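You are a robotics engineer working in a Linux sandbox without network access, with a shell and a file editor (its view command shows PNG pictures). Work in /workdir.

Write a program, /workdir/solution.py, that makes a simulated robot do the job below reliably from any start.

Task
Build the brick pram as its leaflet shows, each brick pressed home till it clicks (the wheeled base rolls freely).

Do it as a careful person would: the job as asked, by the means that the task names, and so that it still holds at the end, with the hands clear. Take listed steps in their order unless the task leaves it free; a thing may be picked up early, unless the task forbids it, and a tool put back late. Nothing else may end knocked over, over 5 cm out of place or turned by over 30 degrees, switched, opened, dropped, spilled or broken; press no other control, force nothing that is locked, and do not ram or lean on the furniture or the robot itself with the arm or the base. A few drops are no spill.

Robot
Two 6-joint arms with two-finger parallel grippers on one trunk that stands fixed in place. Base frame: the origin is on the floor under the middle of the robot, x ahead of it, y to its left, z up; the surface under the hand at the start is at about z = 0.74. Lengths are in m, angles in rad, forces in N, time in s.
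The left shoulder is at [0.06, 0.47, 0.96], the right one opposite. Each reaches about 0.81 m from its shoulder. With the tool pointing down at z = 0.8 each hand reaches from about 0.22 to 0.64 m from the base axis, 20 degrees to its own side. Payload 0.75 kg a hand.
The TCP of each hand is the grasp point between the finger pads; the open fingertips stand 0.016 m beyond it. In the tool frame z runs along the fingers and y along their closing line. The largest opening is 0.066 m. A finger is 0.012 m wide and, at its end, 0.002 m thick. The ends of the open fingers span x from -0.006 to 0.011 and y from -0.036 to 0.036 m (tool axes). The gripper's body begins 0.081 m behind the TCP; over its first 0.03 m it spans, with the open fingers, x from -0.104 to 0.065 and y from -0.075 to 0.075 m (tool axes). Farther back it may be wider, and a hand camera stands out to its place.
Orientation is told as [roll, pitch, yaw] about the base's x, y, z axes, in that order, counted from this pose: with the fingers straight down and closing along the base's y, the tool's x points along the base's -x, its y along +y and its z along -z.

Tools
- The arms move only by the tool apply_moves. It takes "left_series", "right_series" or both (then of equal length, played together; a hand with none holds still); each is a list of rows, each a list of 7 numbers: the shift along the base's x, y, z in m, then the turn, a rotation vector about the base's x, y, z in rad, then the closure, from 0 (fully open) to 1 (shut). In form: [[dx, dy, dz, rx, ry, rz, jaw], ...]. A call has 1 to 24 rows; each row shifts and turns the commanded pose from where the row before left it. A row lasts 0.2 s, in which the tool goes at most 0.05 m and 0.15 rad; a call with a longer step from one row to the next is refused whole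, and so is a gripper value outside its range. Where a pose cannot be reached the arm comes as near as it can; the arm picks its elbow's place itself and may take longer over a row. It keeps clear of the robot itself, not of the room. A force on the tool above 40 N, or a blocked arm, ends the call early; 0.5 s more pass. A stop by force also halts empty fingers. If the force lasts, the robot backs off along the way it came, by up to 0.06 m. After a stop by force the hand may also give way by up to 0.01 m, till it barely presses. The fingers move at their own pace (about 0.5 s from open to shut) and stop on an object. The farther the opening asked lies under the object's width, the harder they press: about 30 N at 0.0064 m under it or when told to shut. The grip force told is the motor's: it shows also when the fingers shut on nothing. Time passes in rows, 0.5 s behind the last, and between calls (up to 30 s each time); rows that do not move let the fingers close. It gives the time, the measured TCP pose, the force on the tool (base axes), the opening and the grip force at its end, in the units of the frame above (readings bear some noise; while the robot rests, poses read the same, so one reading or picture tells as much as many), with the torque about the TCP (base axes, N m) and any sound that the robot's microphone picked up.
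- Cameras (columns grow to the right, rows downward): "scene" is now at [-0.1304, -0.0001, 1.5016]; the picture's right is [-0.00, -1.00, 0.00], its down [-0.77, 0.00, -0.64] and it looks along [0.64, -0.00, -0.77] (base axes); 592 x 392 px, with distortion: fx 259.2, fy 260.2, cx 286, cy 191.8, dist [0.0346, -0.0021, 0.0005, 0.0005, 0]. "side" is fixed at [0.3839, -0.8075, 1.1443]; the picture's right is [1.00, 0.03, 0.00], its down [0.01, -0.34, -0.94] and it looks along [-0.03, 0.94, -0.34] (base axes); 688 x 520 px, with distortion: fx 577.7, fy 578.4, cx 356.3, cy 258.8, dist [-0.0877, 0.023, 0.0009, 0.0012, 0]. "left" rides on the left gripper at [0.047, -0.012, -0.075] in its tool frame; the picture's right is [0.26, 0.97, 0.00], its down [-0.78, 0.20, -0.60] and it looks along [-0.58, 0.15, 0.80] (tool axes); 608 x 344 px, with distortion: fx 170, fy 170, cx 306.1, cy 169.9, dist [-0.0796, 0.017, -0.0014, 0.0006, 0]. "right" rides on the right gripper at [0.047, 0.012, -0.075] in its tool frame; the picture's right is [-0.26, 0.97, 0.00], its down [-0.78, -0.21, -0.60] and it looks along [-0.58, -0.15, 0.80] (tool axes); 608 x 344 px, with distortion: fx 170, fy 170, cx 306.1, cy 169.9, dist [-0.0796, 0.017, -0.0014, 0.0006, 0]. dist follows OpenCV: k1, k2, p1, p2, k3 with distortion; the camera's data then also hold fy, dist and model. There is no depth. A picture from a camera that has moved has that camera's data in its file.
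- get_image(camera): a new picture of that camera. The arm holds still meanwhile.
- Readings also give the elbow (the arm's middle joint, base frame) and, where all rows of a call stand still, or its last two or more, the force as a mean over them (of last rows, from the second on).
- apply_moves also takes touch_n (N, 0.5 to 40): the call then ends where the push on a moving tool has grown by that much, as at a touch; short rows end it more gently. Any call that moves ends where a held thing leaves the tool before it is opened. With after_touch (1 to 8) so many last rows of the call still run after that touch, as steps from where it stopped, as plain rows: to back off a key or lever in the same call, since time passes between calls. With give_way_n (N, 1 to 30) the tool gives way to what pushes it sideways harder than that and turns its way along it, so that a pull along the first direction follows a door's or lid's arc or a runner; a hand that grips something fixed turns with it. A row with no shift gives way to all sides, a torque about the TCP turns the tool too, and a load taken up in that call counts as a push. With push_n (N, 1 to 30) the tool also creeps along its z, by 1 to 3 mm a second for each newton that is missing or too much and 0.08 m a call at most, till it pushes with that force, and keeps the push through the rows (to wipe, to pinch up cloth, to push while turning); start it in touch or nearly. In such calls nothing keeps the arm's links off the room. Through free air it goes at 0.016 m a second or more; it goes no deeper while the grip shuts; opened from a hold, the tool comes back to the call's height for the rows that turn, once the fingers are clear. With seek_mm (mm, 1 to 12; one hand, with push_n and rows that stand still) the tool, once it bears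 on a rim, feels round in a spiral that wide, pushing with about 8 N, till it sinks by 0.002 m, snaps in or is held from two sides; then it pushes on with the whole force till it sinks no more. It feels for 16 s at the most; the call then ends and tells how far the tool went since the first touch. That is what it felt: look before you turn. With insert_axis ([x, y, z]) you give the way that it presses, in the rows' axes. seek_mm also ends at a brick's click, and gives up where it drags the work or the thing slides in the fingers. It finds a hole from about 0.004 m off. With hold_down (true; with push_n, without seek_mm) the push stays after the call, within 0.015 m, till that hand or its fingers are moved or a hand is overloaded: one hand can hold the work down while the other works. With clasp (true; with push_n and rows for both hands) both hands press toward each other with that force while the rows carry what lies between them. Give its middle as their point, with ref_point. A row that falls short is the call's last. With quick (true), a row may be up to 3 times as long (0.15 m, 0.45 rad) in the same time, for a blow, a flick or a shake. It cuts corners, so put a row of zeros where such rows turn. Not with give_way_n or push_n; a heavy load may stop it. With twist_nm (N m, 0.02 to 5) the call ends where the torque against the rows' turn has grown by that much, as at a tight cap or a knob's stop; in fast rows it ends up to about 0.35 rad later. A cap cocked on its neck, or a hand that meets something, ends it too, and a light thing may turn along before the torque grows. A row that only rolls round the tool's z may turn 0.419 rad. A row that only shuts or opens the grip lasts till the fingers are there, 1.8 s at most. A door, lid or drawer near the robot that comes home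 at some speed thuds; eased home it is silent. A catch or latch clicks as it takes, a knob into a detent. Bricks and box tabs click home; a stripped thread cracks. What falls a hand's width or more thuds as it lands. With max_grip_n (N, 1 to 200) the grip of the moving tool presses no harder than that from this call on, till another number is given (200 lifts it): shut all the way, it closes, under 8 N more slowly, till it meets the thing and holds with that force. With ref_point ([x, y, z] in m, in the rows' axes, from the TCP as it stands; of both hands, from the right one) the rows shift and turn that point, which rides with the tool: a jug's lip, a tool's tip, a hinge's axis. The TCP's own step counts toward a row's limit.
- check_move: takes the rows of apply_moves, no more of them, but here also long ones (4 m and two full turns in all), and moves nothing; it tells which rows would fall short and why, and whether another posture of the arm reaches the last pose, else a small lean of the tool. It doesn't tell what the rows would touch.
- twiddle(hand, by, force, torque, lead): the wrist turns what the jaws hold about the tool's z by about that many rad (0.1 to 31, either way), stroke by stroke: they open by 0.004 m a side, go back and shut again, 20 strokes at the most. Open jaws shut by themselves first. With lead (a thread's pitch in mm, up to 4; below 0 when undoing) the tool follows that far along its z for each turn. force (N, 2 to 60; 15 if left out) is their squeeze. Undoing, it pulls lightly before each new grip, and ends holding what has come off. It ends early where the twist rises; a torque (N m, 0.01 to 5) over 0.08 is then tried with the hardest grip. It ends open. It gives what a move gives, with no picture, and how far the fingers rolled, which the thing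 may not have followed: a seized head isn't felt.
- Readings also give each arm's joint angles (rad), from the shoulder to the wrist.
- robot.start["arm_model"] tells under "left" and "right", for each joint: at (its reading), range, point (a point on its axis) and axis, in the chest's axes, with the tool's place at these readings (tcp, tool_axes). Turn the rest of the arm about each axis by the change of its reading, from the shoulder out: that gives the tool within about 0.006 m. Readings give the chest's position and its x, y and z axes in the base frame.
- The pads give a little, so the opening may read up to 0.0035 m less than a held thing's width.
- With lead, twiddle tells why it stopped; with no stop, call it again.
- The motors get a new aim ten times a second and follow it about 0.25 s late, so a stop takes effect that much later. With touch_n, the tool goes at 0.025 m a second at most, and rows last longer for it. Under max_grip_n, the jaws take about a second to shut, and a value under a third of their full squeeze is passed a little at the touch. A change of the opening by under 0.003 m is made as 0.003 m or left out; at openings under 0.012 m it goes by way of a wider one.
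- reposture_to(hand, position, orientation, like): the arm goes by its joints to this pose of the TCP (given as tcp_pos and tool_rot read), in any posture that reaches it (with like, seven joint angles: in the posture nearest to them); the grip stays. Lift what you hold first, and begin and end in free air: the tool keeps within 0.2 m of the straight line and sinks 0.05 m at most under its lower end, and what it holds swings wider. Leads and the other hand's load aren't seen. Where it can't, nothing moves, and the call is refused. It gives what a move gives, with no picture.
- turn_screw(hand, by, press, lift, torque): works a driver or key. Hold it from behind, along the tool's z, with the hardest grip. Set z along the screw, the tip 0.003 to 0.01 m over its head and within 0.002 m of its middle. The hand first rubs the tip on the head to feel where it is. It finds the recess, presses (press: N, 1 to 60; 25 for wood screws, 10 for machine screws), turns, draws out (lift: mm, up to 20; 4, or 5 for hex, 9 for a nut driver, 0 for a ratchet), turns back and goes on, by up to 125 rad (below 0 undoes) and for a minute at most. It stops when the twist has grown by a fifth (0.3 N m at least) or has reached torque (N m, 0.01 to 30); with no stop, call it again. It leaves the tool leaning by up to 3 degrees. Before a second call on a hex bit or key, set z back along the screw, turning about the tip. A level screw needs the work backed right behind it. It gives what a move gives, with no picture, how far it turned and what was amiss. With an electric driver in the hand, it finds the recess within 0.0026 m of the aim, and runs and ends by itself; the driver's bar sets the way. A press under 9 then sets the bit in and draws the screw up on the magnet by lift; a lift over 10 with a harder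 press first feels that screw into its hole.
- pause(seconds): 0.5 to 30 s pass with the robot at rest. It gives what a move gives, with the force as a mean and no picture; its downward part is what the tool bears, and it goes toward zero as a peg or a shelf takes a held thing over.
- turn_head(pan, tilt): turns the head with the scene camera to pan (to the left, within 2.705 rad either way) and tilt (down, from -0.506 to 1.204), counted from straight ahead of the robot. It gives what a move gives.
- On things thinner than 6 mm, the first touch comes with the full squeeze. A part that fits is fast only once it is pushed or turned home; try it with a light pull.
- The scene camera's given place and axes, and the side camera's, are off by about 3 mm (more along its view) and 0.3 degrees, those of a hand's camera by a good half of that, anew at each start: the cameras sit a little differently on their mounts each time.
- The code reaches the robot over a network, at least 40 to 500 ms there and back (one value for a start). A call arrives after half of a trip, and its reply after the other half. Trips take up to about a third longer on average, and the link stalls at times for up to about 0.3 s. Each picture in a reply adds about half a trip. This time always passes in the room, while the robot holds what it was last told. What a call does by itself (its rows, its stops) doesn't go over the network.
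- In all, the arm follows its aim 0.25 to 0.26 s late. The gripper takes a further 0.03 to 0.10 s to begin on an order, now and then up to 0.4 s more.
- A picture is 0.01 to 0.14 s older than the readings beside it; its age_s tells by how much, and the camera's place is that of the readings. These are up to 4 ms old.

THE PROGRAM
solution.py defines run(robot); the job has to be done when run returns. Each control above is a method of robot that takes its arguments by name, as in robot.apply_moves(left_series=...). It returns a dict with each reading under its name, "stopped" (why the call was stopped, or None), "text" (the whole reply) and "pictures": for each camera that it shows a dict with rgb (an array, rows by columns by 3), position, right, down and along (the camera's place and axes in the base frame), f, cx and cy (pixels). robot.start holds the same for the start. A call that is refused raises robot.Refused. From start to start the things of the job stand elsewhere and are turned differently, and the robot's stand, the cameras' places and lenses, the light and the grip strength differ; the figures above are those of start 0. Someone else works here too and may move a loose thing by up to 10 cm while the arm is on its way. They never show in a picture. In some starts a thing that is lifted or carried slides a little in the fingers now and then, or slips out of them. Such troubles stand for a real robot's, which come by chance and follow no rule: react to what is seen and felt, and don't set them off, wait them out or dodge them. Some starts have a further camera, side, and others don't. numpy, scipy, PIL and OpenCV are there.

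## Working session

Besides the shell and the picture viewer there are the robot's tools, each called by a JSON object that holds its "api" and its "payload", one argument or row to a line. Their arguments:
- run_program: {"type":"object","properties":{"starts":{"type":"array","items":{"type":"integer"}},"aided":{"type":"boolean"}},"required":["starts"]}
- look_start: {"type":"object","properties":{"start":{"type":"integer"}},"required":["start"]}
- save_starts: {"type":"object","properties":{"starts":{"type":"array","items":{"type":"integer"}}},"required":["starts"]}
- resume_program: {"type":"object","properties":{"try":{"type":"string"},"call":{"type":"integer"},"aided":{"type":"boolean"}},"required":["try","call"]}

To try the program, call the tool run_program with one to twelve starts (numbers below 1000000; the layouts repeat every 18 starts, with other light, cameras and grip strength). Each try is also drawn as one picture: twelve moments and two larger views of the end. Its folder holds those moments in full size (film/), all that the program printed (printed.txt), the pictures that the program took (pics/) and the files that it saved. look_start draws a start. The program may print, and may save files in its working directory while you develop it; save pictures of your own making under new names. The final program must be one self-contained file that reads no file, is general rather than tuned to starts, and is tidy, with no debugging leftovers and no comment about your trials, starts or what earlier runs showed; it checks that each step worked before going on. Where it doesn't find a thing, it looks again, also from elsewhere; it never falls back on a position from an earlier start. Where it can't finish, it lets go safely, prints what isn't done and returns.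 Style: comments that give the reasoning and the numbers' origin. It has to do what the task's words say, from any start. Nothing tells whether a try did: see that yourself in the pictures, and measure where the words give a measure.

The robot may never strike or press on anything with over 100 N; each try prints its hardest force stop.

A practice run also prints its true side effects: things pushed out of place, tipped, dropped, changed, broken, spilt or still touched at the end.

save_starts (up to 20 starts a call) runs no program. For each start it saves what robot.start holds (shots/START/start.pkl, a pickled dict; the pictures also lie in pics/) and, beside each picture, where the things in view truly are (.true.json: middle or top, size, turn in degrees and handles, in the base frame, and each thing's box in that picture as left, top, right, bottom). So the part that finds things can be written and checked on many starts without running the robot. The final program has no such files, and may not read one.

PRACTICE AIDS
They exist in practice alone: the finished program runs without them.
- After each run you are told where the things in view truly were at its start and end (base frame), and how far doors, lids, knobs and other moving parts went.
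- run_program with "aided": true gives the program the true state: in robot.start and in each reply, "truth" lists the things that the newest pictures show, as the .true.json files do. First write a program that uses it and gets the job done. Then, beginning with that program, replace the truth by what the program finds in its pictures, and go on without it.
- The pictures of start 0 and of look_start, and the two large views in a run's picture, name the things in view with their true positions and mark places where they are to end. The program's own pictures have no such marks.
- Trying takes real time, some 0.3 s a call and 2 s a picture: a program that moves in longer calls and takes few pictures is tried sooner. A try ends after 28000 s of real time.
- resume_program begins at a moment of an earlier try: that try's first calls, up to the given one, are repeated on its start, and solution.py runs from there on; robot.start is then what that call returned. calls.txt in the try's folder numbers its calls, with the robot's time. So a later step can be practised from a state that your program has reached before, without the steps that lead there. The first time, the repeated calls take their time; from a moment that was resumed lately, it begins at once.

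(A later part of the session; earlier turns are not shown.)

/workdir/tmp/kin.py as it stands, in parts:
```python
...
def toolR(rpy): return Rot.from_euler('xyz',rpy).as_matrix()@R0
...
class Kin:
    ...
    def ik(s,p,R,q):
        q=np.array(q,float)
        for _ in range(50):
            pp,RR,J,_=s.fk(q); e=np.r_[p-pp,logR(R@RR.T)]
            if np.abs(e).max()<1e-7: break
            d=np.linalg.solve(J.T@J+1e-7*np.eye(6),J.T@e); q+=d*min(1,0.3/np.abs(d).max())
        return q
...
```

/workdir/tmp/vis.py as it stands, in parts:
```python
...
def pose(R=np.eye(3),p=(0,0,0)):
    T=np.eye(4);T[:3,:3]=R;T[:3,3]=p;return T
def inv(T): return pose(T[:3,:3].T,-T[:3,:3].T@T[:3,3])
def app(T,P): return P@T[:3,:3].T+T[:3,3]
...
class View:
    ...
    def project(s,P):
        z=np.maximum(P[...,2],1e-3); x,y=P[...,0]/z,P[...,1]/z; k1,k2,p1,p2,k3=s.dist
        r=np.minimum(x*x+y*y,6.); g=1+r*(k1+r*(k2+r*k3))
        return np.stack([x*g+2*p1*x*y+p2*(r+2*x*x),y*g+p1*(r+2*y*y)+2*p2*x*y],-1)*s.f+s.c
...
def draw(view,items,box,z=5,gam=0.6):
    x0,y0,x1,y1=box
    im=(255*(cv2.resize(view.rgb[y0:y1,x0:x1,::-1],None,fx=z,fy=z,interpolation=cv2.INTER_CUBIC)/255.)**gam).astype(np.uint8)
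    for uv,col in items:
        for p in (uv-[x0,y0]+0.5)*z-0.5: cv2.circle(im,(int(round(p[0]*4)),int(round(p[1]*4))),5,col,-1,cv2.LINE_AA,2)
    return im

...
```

View /workdir/tmp/a.png

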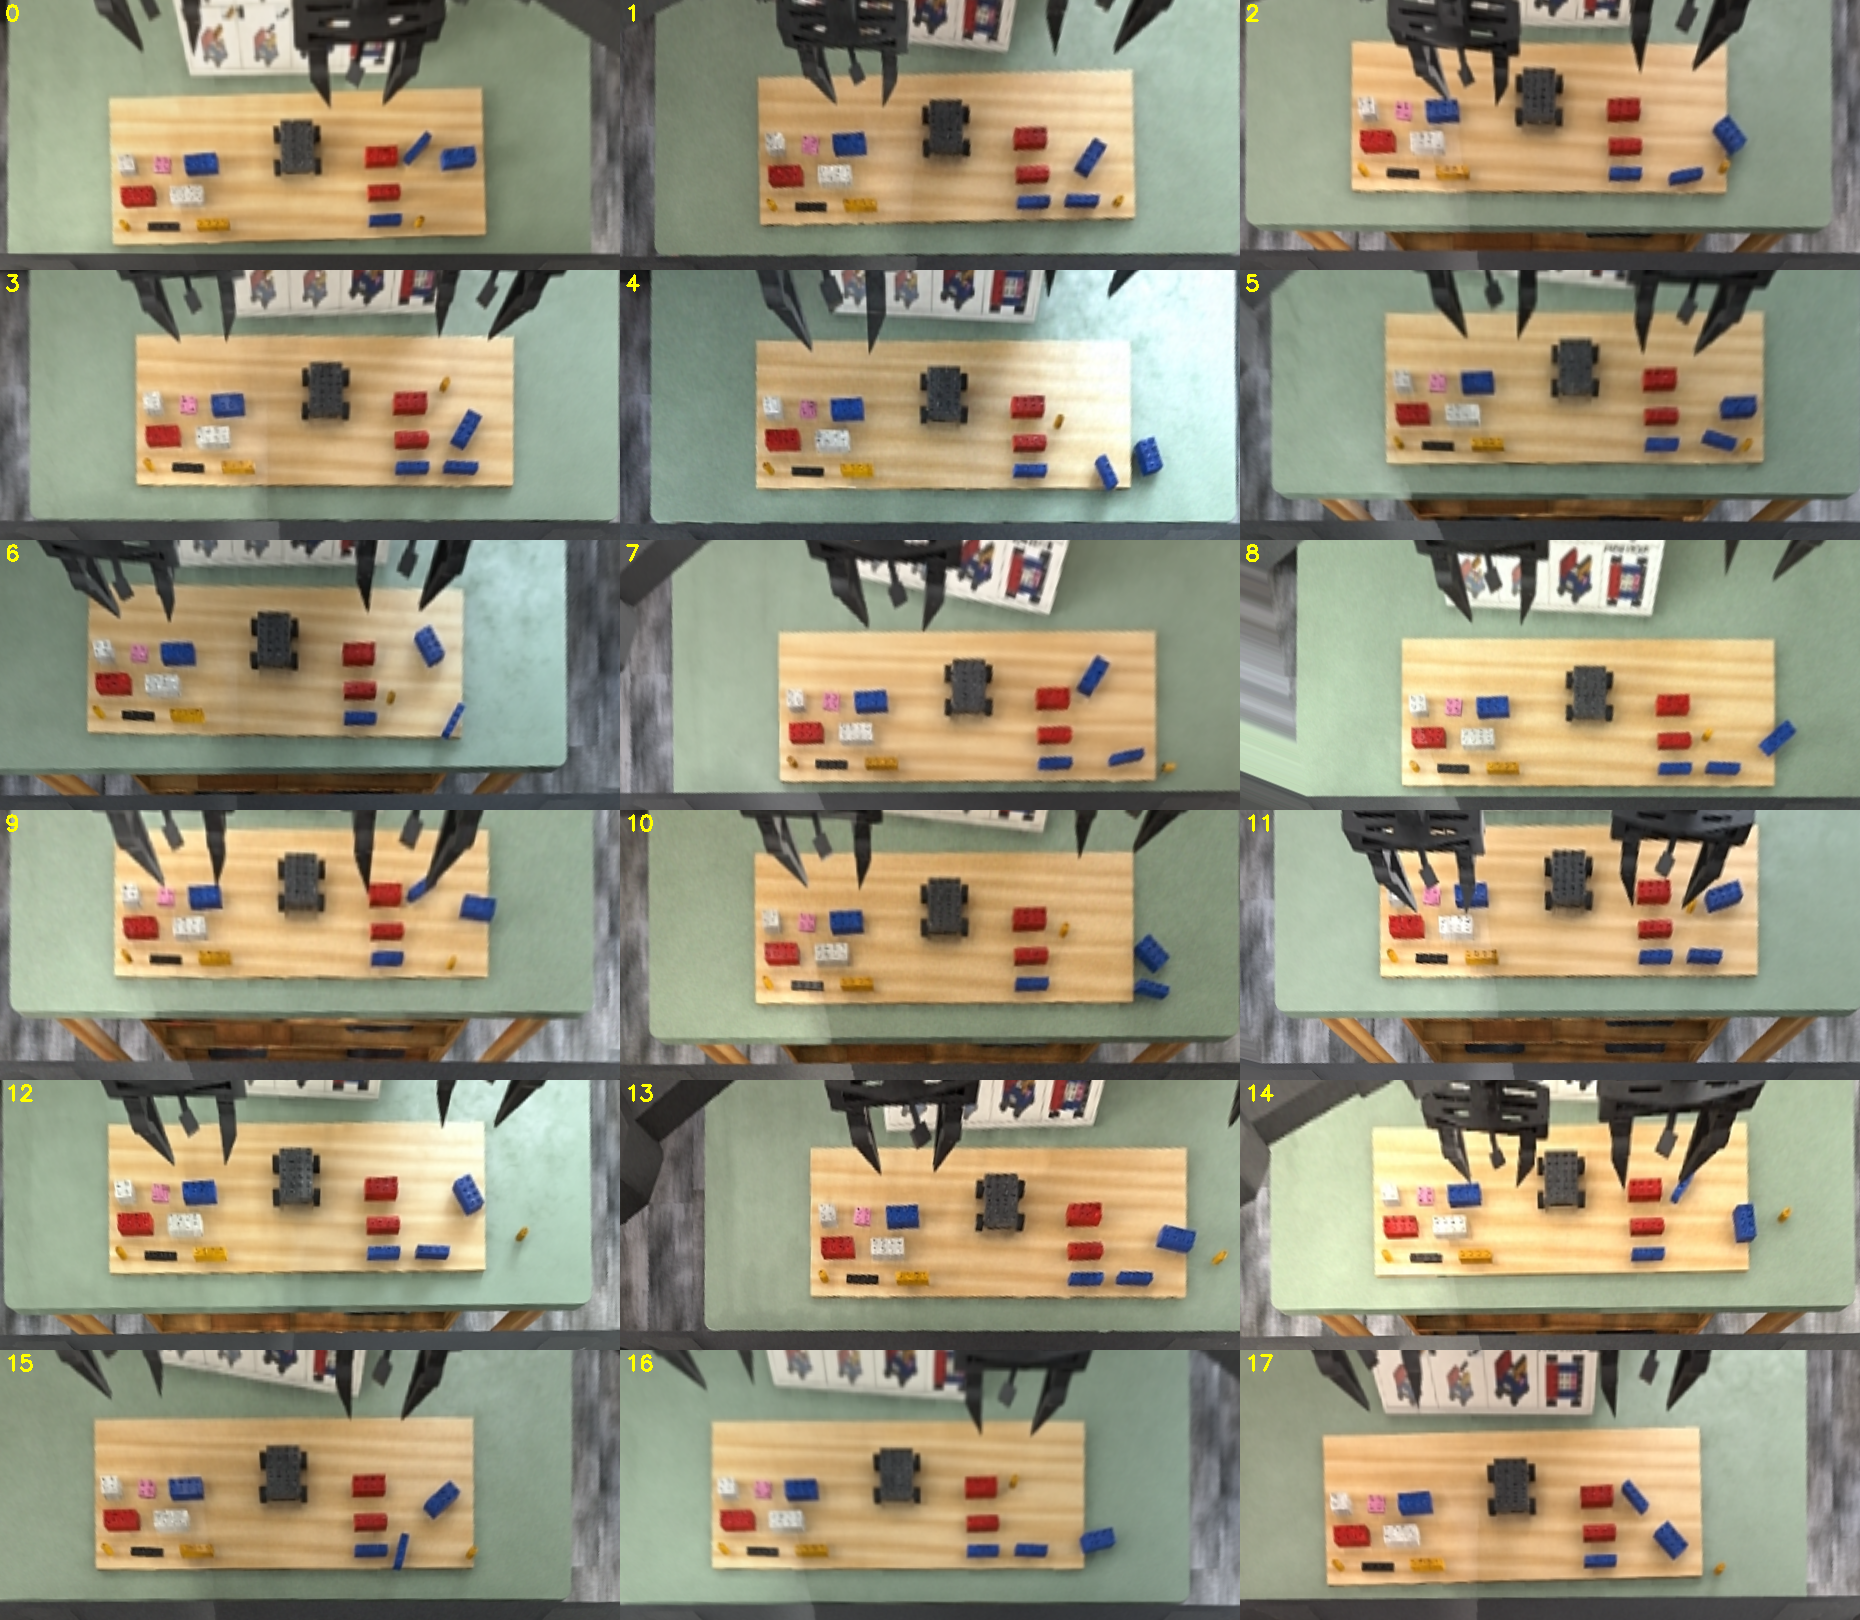

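```bash
cd /workdir; cat > tmp/fing.py <<'E'
import sys,pickle,glob,json; sys.path.insert(0,'/workdir/tmp')
from vis import *
st,log=pickle.load(open('runs/011_start0/log.pkl','rb'))
ims=[]
for l in log:
    if l[0]=='move': last=l[2]
    elif l[1]=='fingers' and 'left' in l[2]['pictures']:
        v=View(l[2]['pictures']['left']); print(last['left_width'])
        ims.append(draw(v,[],(150,70,470,290),z=3,gam=0.45))
cv2.imwrite('tmp/a.png',np.vstack([np.hstack([ims[0],ims[2]]),np.hstack([ims[3],ims[4]])]))
E
python3 tmp/fing.py
```

```text
0.0659
0.0499
0.0331
0.016
0.0
```

View /workdir/tmp/a.png

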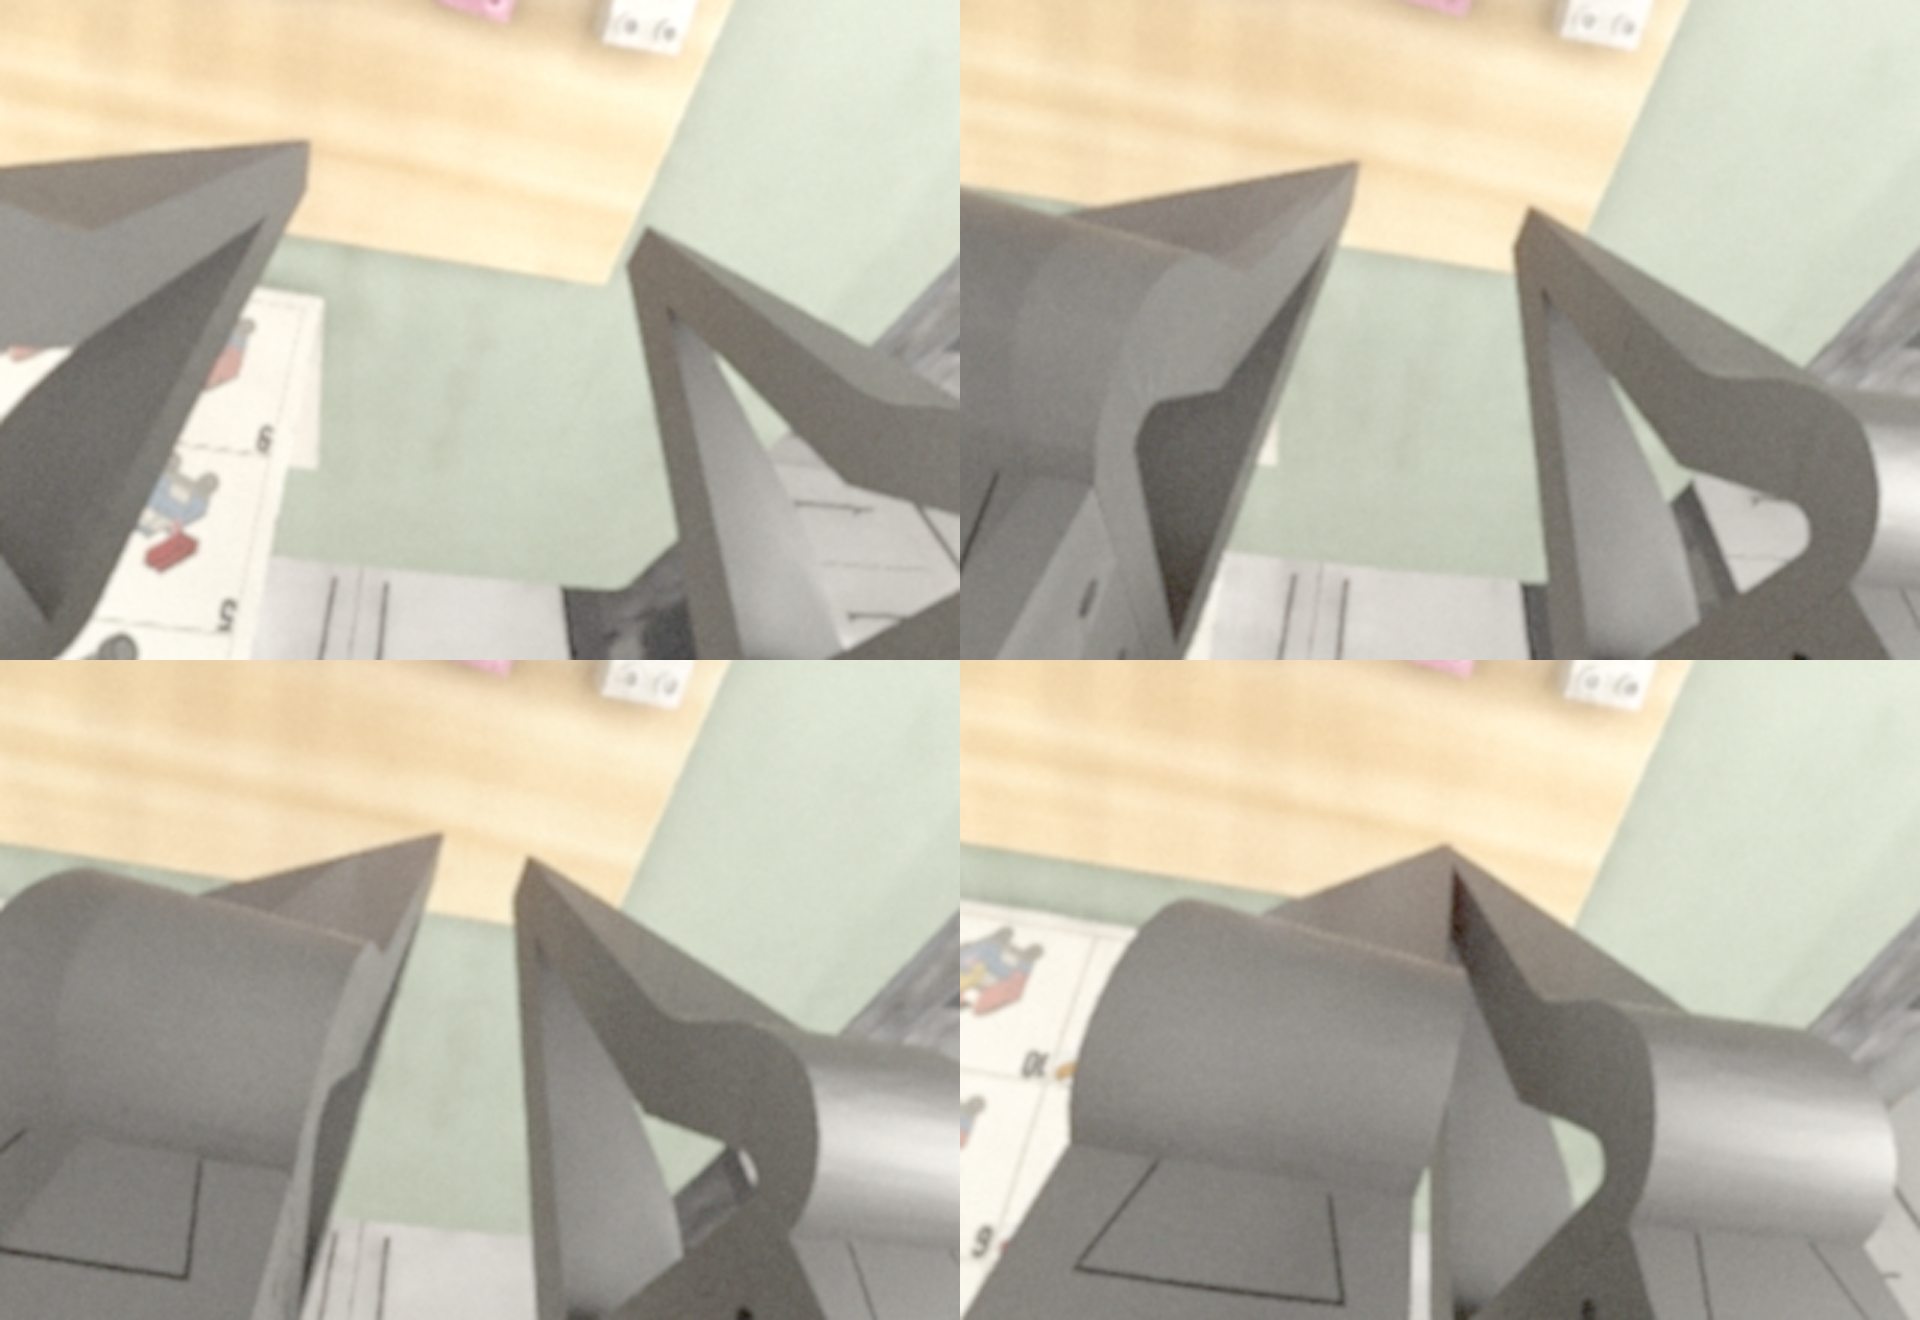

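```bash
cd /workdir; cat > tmp/fing.py <<'E'
import sys,pickle,glob,json; sys.path.insert(0,'/workdir/tmp')
from vis import *
from kin import toolR
from scipy.optimize import least_squares
np.set_printoptions(precision=2,suppress=True,linewidth=200)
M={}
for h in('left','right'):
    E=[]
    for s in range(18):
        st=pickle.load(open(f'shots/{s}/start.pkl','rb')); v=View(st['pictures'][h])
        E.append(inv(pose(toolR(st[h+'_tool_rot']),st[h+'_tcp_pos']))@v.T)
    T=np.mean(E,0); M[h]=T; print(h,T[:3]*1e3,np.std(E,0)[:3,3]*1e3,sep='\n')
pickle.dump(M,open('tmp/mount.pkl','wb'))
st,log=pickle.load(open('runs/011_start0/log.pkl','rb')); v=View(st['pictures']['left'])
px=lambda x,y:np.array([(x+.5)/3-.5+150,(y+.5)/3-.5+70])
def tri(obs):
    def f(p): return np.concatenate([v.project(app(inv(M['left']),np.array([p[0],sg*(w/2+p[1]),p[2]])*1e-3))-px(*uv) for sg,w,uv in obs])
    r=least_squares(f,[0,0,0]); print(r.x,np.abs(r.fun).max())
print('near tip'); tri([(-1,65.9,(308,141)),(1,65.9,(647,228)),(-1,33.1,(398,162)),(1,33.1,(571,208)),(-1,16,(441,173)),(1,16,(528,198))])
print('far tip'); tri([(-1,65.9,(307,187)),(1,65.9,(629,265)),(-1,33.1,(389,207)),(1,33.1,(554,247)),(1,16,(514,240))])
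print('knuckle start inner'); tri([(-1,65.9,(92,230)),(1,65.9,(870,402)),(-1,33.1,(285,270)),(1,33.1,(745,376)),(1,16,(665,358)),(1,0,(580,338))])
print('hole apex'); tri([(-1,65.9,(264,217)),(1,65.9,(670,308)),(1,33.1,(584,291)),(-1,33.1,(365,238))])
print('knuckle top inner'); tri([(1,33.1,(840,385)),(1,16,(750,365)),(1,0,(640,345)),(-1,33.1,(215,257)),(-1,16,(372,283))])
print('knuckle top outer'); tri([(-1,16,(82,208)),(-1,0,(220,238)),(1,0,(860,372))])
print('far edge end'); tri([(-1,33.1,(225,655)),(-1,65.9,(85,620)),(-1,16,(303,660))])
E
python3 tmp/fing.py
```

```text
left
[[ 255.9  -775.62 -577.     47.1 ]
 [ 966.7   205.2   152.9   -12.5 ]
 [  -0.19 -596.91  802.3   -75.95]]
[0.27 0.32 0.18]
right
[[-256.32 -775.56 -576.89   47.1 ]
 [ 966.59 -205.72 -152.91   12.49]
 [  -0.09 -596.81  802.38  -75.95]]
[0.59 0.72 0.18]
near tip
[10.75 -0.15 10.81] 1.5904893677656844
far tip
[ 2.54 -0.63  9.34] 2.2372765035757993
knuckle start inner
[ 20.99   4.61 -41.64] 3.576529027142584
hole apex
[ 5.02  1.26 -7.38] 1.5185361486774127
knuckle top inner
[ 27.28   6.21 -49.16] 5.013513083895077
knuckle top outer
[ 28.84  23.31 -49.47] 0.9370057453123763
far edge end
[-24.37   6.24 -54.98] 2.708732554041262
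```

```bash
cd /workdir; cat > tmp/an.py <<'E'
import sys,pickle,glob; sys.path.insert(0,'/workdir/tmp')
from vis import *
from kin import *
np.set_printoptions(precision=2,suppress=True,linewidth=200)
M=pickle.load(open('tmp/mount.pkl','rb'))
for run in ('014_start0','015_start0'):
  st,log=pickle.load(open(f'runs/{run}/log.pkl','rb')); k=Kin(st,'left'); n=0
  for l in log:
    if l[0]=='move': last=l
    elif 'left' in l[2]['pictures'] and n<14:
        v=View(l[2]['pictures']['left']); T=v.T@inv(M['left']); q=k.ik(T[:3,3],T[:3,:3],last[4]); n+=1
        print('%-7s'%l[1],(T[:3,3]-last[2]['left_tcp_pos'])*1e3,(q-last[4])*1e3,last[2]['chest position'],last[2]['chest axes'][0])
E
python3 tmp/an.py
```

```text
a       [-2.63  2.85  5.42] [  1.15   1.42 -20.88  -1.61  44.83   2.8 ] [0.0001, 0.0003, 0.96] [1.0, 0.0, 0.0]
z0.016  [-0.17 -0.77 -0.14] [ 0.94  1.5  -2.44  0.43 -0.56  3.29] [0.0001, 0.0003, 0.96] [1.0, 0.0, 0.0]
z0.009  [-0.18 -0.82 -0.12] [ 1.4   0.46 -0.49 -0.68 -2.61  1.97] [0.0001, 0.0003, 0.96] [1.0, 0.0, 0.0]
z0.006  [-0.21 -0.28 -0.16] [ 0.89  0.55 -0.52 -0.89 -0.38  2.45] [0.0001, 0.0003, 0.96] [1.0, 0.0, 0.0]
z0.006  [ 0.37 -0.39 -0.19] [ 0.34  0.5  -0.34 -1.2  -2.78  2.57] [0.0001, 0.0003, 0.96] [1.0, 0.0, 0.0]
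down0   [-0.09 -0.24  0.07] [ 0.83  0.02 -0.3  -1.3  -0.47  3.1 ] [0.0001, 0.0003, 0.96] [1.0, 0.0, 0.0]
down1   [-0.26 -0.23 -0.21] [ 0.77 -0.35  1.38 -0.4  -1.94  3.18] [0.0001, 0.0003, 0.96] [1.0, 0.0, 0.0]
down2   [-0.04 -0.46 -0.02] [ 0.72  0.55 -1.   -0.5  -0.79  2.63] [0.0001, 0.0003, 0.96] [1.0, 0.0, 0.0]
down3   [-0.35 -0.44 -0.14] [ 1.05  0.67 -0.78 -0.23 -0.46  2.63] [0.0001, 0.0003, 0.96] [1.0, 0.0, 0.0]
press0  [-0.36 -0.34 -0.14] [ 0.93  0.23  0.07 -0.15 -0.79  2.56] [0.0001, 0.0003, 0.96] [1.0, 0.0, 0.0]
press1  [-0.32 -0.4   0.14] [ 0.94 -0.66  0.82 -0.16 -1.47  2.77] [-0.0, 0.0003, 0.96] [1.0, 0.0, 0.0001]
press2  [-0.35 -0.67  0.08] [ 1.55  0.34 -0.96 -0.96 -0.61  3.46] [0.0001, 0.0003, 0.96] [1.0, 0.0, 0.0001]
press3  [-0.34 -0.66  0.09] [ 1.4   0.41 -1.11 -0.6  -0.6   3.34] [-0.0, 0.0003, 0.96] [1.0, 0.0, 0.0001]
press4  [-0.45 -0.65  0.06] [ 1.68  0.44 -1.04 -1.   -0.36  3.43] [-0.0001, 0.0003, 0.96] [1.0, 0.0, 0.0002]
a       [-2.75  2.98  6.04] [  1.16   0.17 -20.55  -1.51  46.17   2.76] [0.0001, 0.0003, 0.96] [1.0, 0.0, 0.0]
b       [-0.33 -0.52  0.06] [ 1.2   0.12 -0.47 -0.47 -0.81  3.59] [0.0001, 0.0003, 0.96] [1.0, 0.0, 0.0]
hover   [ 0.27 -0.44 -0.07] [ 0.48  1.13 -1.96 -1.03 -0.8   3.23] [0.0001, 0.0003, 0.96] [1.0, 0.0, 0.0]
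d4      [-0.17 -0.39  0.11] [ 1.05 -0.09 -0.18 -1.15 -0.98  3.19] [-0.0, 0.0003, 0.96] [1.0, 0.0, 0.0001]
d10     [ 0.11 -0.35 -0.05] [ 0.4   0.96 -1.67 -0.43 -0.31  2.27] [-0.0001, 0.0003, 0.96] [1.0, 0.0, 0.0002]
up      [ 0.27 -0.64  0.35] [ 0.3   0.98 -3.14  0.14  0.15  2.77] [0.0001, 0.0003, 0.96] [1.0, 0.0, 0.0]
hover   [-0.18 -0.48  0.07] [ 0.94 -0.03 -0.15 -0.45 -1.33  3.29] [0.0001, 0.0003, 0.96] [1.0, 0.0, 0.0]
d4      [-0.09 -0.6  -0.3 ] [ 1.11  0.56 -0.12 -0.94 -2.37  3.41] [0.0001, 0.0003, 0.96] [1.0, 0.0, 0.0]
d10     [ 0.12 -0.36 -0.21] [ 0.68  0.65 -0.57 -1.31 -1.56  2.79] [-0.0, 0.0003, 0.96] [1.0, 0.0, 0.0001]
up      [ 0.12 -0.55  0.21] [ 0.82  0.87 -2.47 -1.02  0.04  3.73] [0.0001, 0.0003, 0.96] [1.0, 0.0, 0.0]
hover   [-0.22 -0.47 -0.27] [ 1.09  0.56 -0.18 -0.8  -1.42  2.79] [0.0001, 0.0003, 0.96] [1.0, 0.0, 0.0]
d4      [-0.28 -0.14 -0.17] [ 0.68 -1.55  3.67 -0.42 -3.54  3.3 ] [-0.0, 0.0003, 0.96] [1.0, 0.0, 0.0001]
d10     [ 0.11 -0.42  0.03] [ 0.49  0.9  -1.88 -0.5  -0.28  2.4 ] [0.0001, 0.0003, 0.96] [1.0, 0.0, 0.0001]
up      [-0.21 -0.21  0.1 ] [ 0.86  0.81 -1.94 -1.07  1.74  3.27] [0.0001, 0.0003, 0.96] [1.0, 0.0, 0.0]
```

```bash
cd /workdir; ls; ls tmp; ls runs | tail -5
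```

```text
pics
runs
shots
solution.py
start0
tmp
__pycache__
a.png
an.py
an2.py
arm.py
b.png
cal.py
fing.py
geo.py
kin.py
lf.py
mount.pkl
rect.py
sheet.py
t1.py
vis.py
014_start0
015_start0
016_start0
017_start0
017_start3
```

```bash
cd /workdir/tmp; cat kin.py; cat arm.py
```

```text
import numpy as np
from scipy.spatial.transform import Rotation as Rot
R0=np.diag([-1.,1,-1])
def toolR(rpy): return Rot.from_euler('xyz',rpy).as_matrix()@R0
def rot(v):
    v=np.asarray(v,float); a=np.linalg.norm(v)
    if a<1e-12: return np.eye(3)
    k=v/a; Kx=np.array([[0,-k[2],k[1]],[k[2],0,-k[0]],[-k[1],k[0],0]])
    return np.eye(3)+np.sin(a)*Kx+(1-np.cos(a))*Kx@Kx
def logR(R): return Rot.from_matrix(R).as_rotvec()
USE=[0,1,3,4,5,6]
class Kin:
    def __init__(s,st,h):
        m=st['arm_model'][h]; c=np.array(st['chest position'])
        s.q0=np.array(m['at'])[USE]; s.pt=np.array(m['point'])[USE]+c
        s.ax=np.array(m['axis'])[USE]; s.ax/=np.linalg.norm(s.ax,axis=1)[:,None]
        s.p0=np.array(m['tcp'])+c; U,_,V=np.linalg.svd(np.array(m['tool_axes']).T); s.R0=U@V
        s.rng=np.array(m['range'])[USE]
    def fk(s,q):
        R=np.eye(3);t=np.zeros(3);ax=[];pt=[]
        for i in range(6):
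            ax.append(R@s.ax[i]);pt.append(R@s.pt[i]+t)
            Ri=rot(s.ax[i]*(q[i]-s.q0[i])); t=R@(s.pt[i]-Ri@s.pt[i])+t; R=R@Ri
        p=R@s.p0+t; ax=np.array(ax); pt=np.array(pt)
        return p,R@s.R0,np.vstack([np.cross(ax,p-pt).T,ax.T]),pt
    def ik(s,p,R,q):
        q=np.array(q,float)
        for _ in range(50):
            pp,RR,J,_=s.fk(q); e=np.r_[p-pp,logR(R@RR.T)]
            if np.abs(e).max()<1e-7: break
            d=np.linalg.solve(J.T@J+1e-7*np.eye(6),J.T@e); q+=d*min(1,0.3/np.abs(d).max())
        return q
    def read(s,r,h):
        return s.ik(np.array(r[h+'_tcp_pos']),toolR(r[h+'_tool_rot']),np.array(r[h+'_joint angles'])[USE])
import pickle,time,itertools
from kin import *
from vis import *
np.set_printoptions(precision=1,suppress=True,linewidth=200)
LAG=np.array([[.003,-.007,-.001,.002,.005,.003],[-.003,-.046,-.010,-.002,-.003,-.003]])
SCAT=np.array([.0008,.002,.0012,.0012,.0015,.0015])
SUB=np.array(list(itertools.product((0,1),repeat=6)),bool)[1:]
def yawR(y): return rot([0,0,y])@R0
class Arm:
    def __init__(s,robot,h,log):
        s.robot=robot;s.h=h;s.k=Kin(robot.start,h);s.log=log
        s.take(robot.start); s.aim=s.q.copy(); s.jaw=0.; s.lag=LAG.copy(); s.verbose=True
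    def take(s,r):
        s.r=r;h=s.h;p=np.array(r[h+'_tcp_pos']);R=toolR(r[h+'_tool_rot']);q=np.array(r[h+'_joint angles'])[USE]
        pp,RR,J,_=s.k.fk(q); w=np.r_[[15.]*3,[1.]*3]
        s.q=q+np.linalg.solve((J.T*w**2)@J+np.eye(6),(J.T*w**2)@np.r_[p-pp,logR(R@RR.T)])
        s.p,s.R,s.J,_=s.k.fk(s.q); s.T=pose(s.R,s.p); s.F=np.array(r.get(h+'_mean force',r[h+'_ft_force'])); s.width=r[h+'_width']
    def send(s,rows,**kw):
        for i in range(0,len(rows),24):
            r=s.robot.apply_moves(**{s.h+'_series':[list(map(float,x)) for x in rows[i:i+24]]},**kw); s.take(r); s.log.append(('move',s.h,r,s.aim.copy(),s.q.copy()))
            ex=[l for l in r['text'].split('\n') if not l.startswith(('left_','right_','chest','head','clock','left joints','right joints'))]
            if ex: print('   !!',ex)
            if r['stopped']: s.aim=s.q.copy(); break
        return r
    def goq(s,q,v=0.04,hold=0,n=1,**kw):
        p,R=s.k.fk(q)[:2]; p0,Ra=s.k.fk(s.aim)[:2]; rv=logR(R@Ra.T); d=p-p0
        n=int(max(n,np.ceil(max(np.linalg.norm(d)/v,np.linalg.norm(rv)/0.14))))
        s.aim=q.copy()
        return s.send([list(d/n)+list(rv/n)+[s.jaw]]*n+[[0]*6+[s.jaw]]*hold,**kw)
    def ik(s,p,R):
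        q=s.q.copy(); rv=logR(R@s.R.T)
        for t in np.linspace(0,1,6)[1:]: q=s.k.ik(s.p+t*(p-s.p),rot(rv*t)@s.R,q)
        return q
    def step(s,dq,**kw):
        side=(dq<0).astype(int); q0=s.q.copy(); ix=range(6)
        s.goq(np.where(dq!=0,s.q+dq+s.lag[side,ix],s.aim),**kw)
        if s.r['stopped']: return
        mv=(s.q-q0)*np.sign(dq)
        k=np.where(mv>0.001,0.6,0.3)*(dq!=0)*(np.abs(dq).max()<0.1)
        s.lag[side,ix]+=k*np.clip(dq-(s.q-q0),-.006,.006)
    def go(s,p,R,**kw): s.step(s.ik(np.array(p,float),R)-s.q,**kw)
    def trim(s,p,R,tol=(.0003,.001,.008),n=8,**kw):
        w=1/np.array([tol[0],tol[0],tol[1],tol[2],tol[2],tol[2]])
        for i in range(n):
            e=np.r_[p-s.p,logR(R@s.R.T)]*w
            if e@e<1.5: break
            A=s.J*w[:,None]; best=None
            for m in SUB:
                d=np.zeros(6); d[m]=np.linalg.lstsq(A[:,m],e,rcond=None)[0]
                c=((A@d-e)**2).sum()+((A*SCAT*(1+(d[1]<0)*np.eye(6)[1]*2))[:,m]**2).sum()*0.3
                if best is None or c<best[0]: best=c,d
            s.step(best[1],n=2,**kw)
            if s.verbose: print('     trim',best[1]*1e3,'->',(s.p-p)*1e3,logR(s.R@R.T)*57.3)
            if s.r['stopped']: break
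    def grip(s,c,n=4,**kw):
        s.jaw=c; return s.send([[0]*6+[c]]*n,**kw)
    def pic(s,cam=None,tag=''):
        r=s.robot.get_image(camera=cam or s.h); s.log.append(('pic',tag,r)); s.truth=r.get('truth'); return View(r['pictures'][cam or s.h])
def thing(r,name,near):
    T=[t for t in (r['truth'] if isinstance(r,dict) else r) if t['name']==name]
    return min(T,key=lambda t:np.linalg.norm(np.array(t['centre'])[:2]-near[:2]))
def show(t): return t['centre'],t.get('yaw'),t.get('tilt')
def f6(d): return np.r_[d[:3]*1e3,d[3:]*57.3]
```

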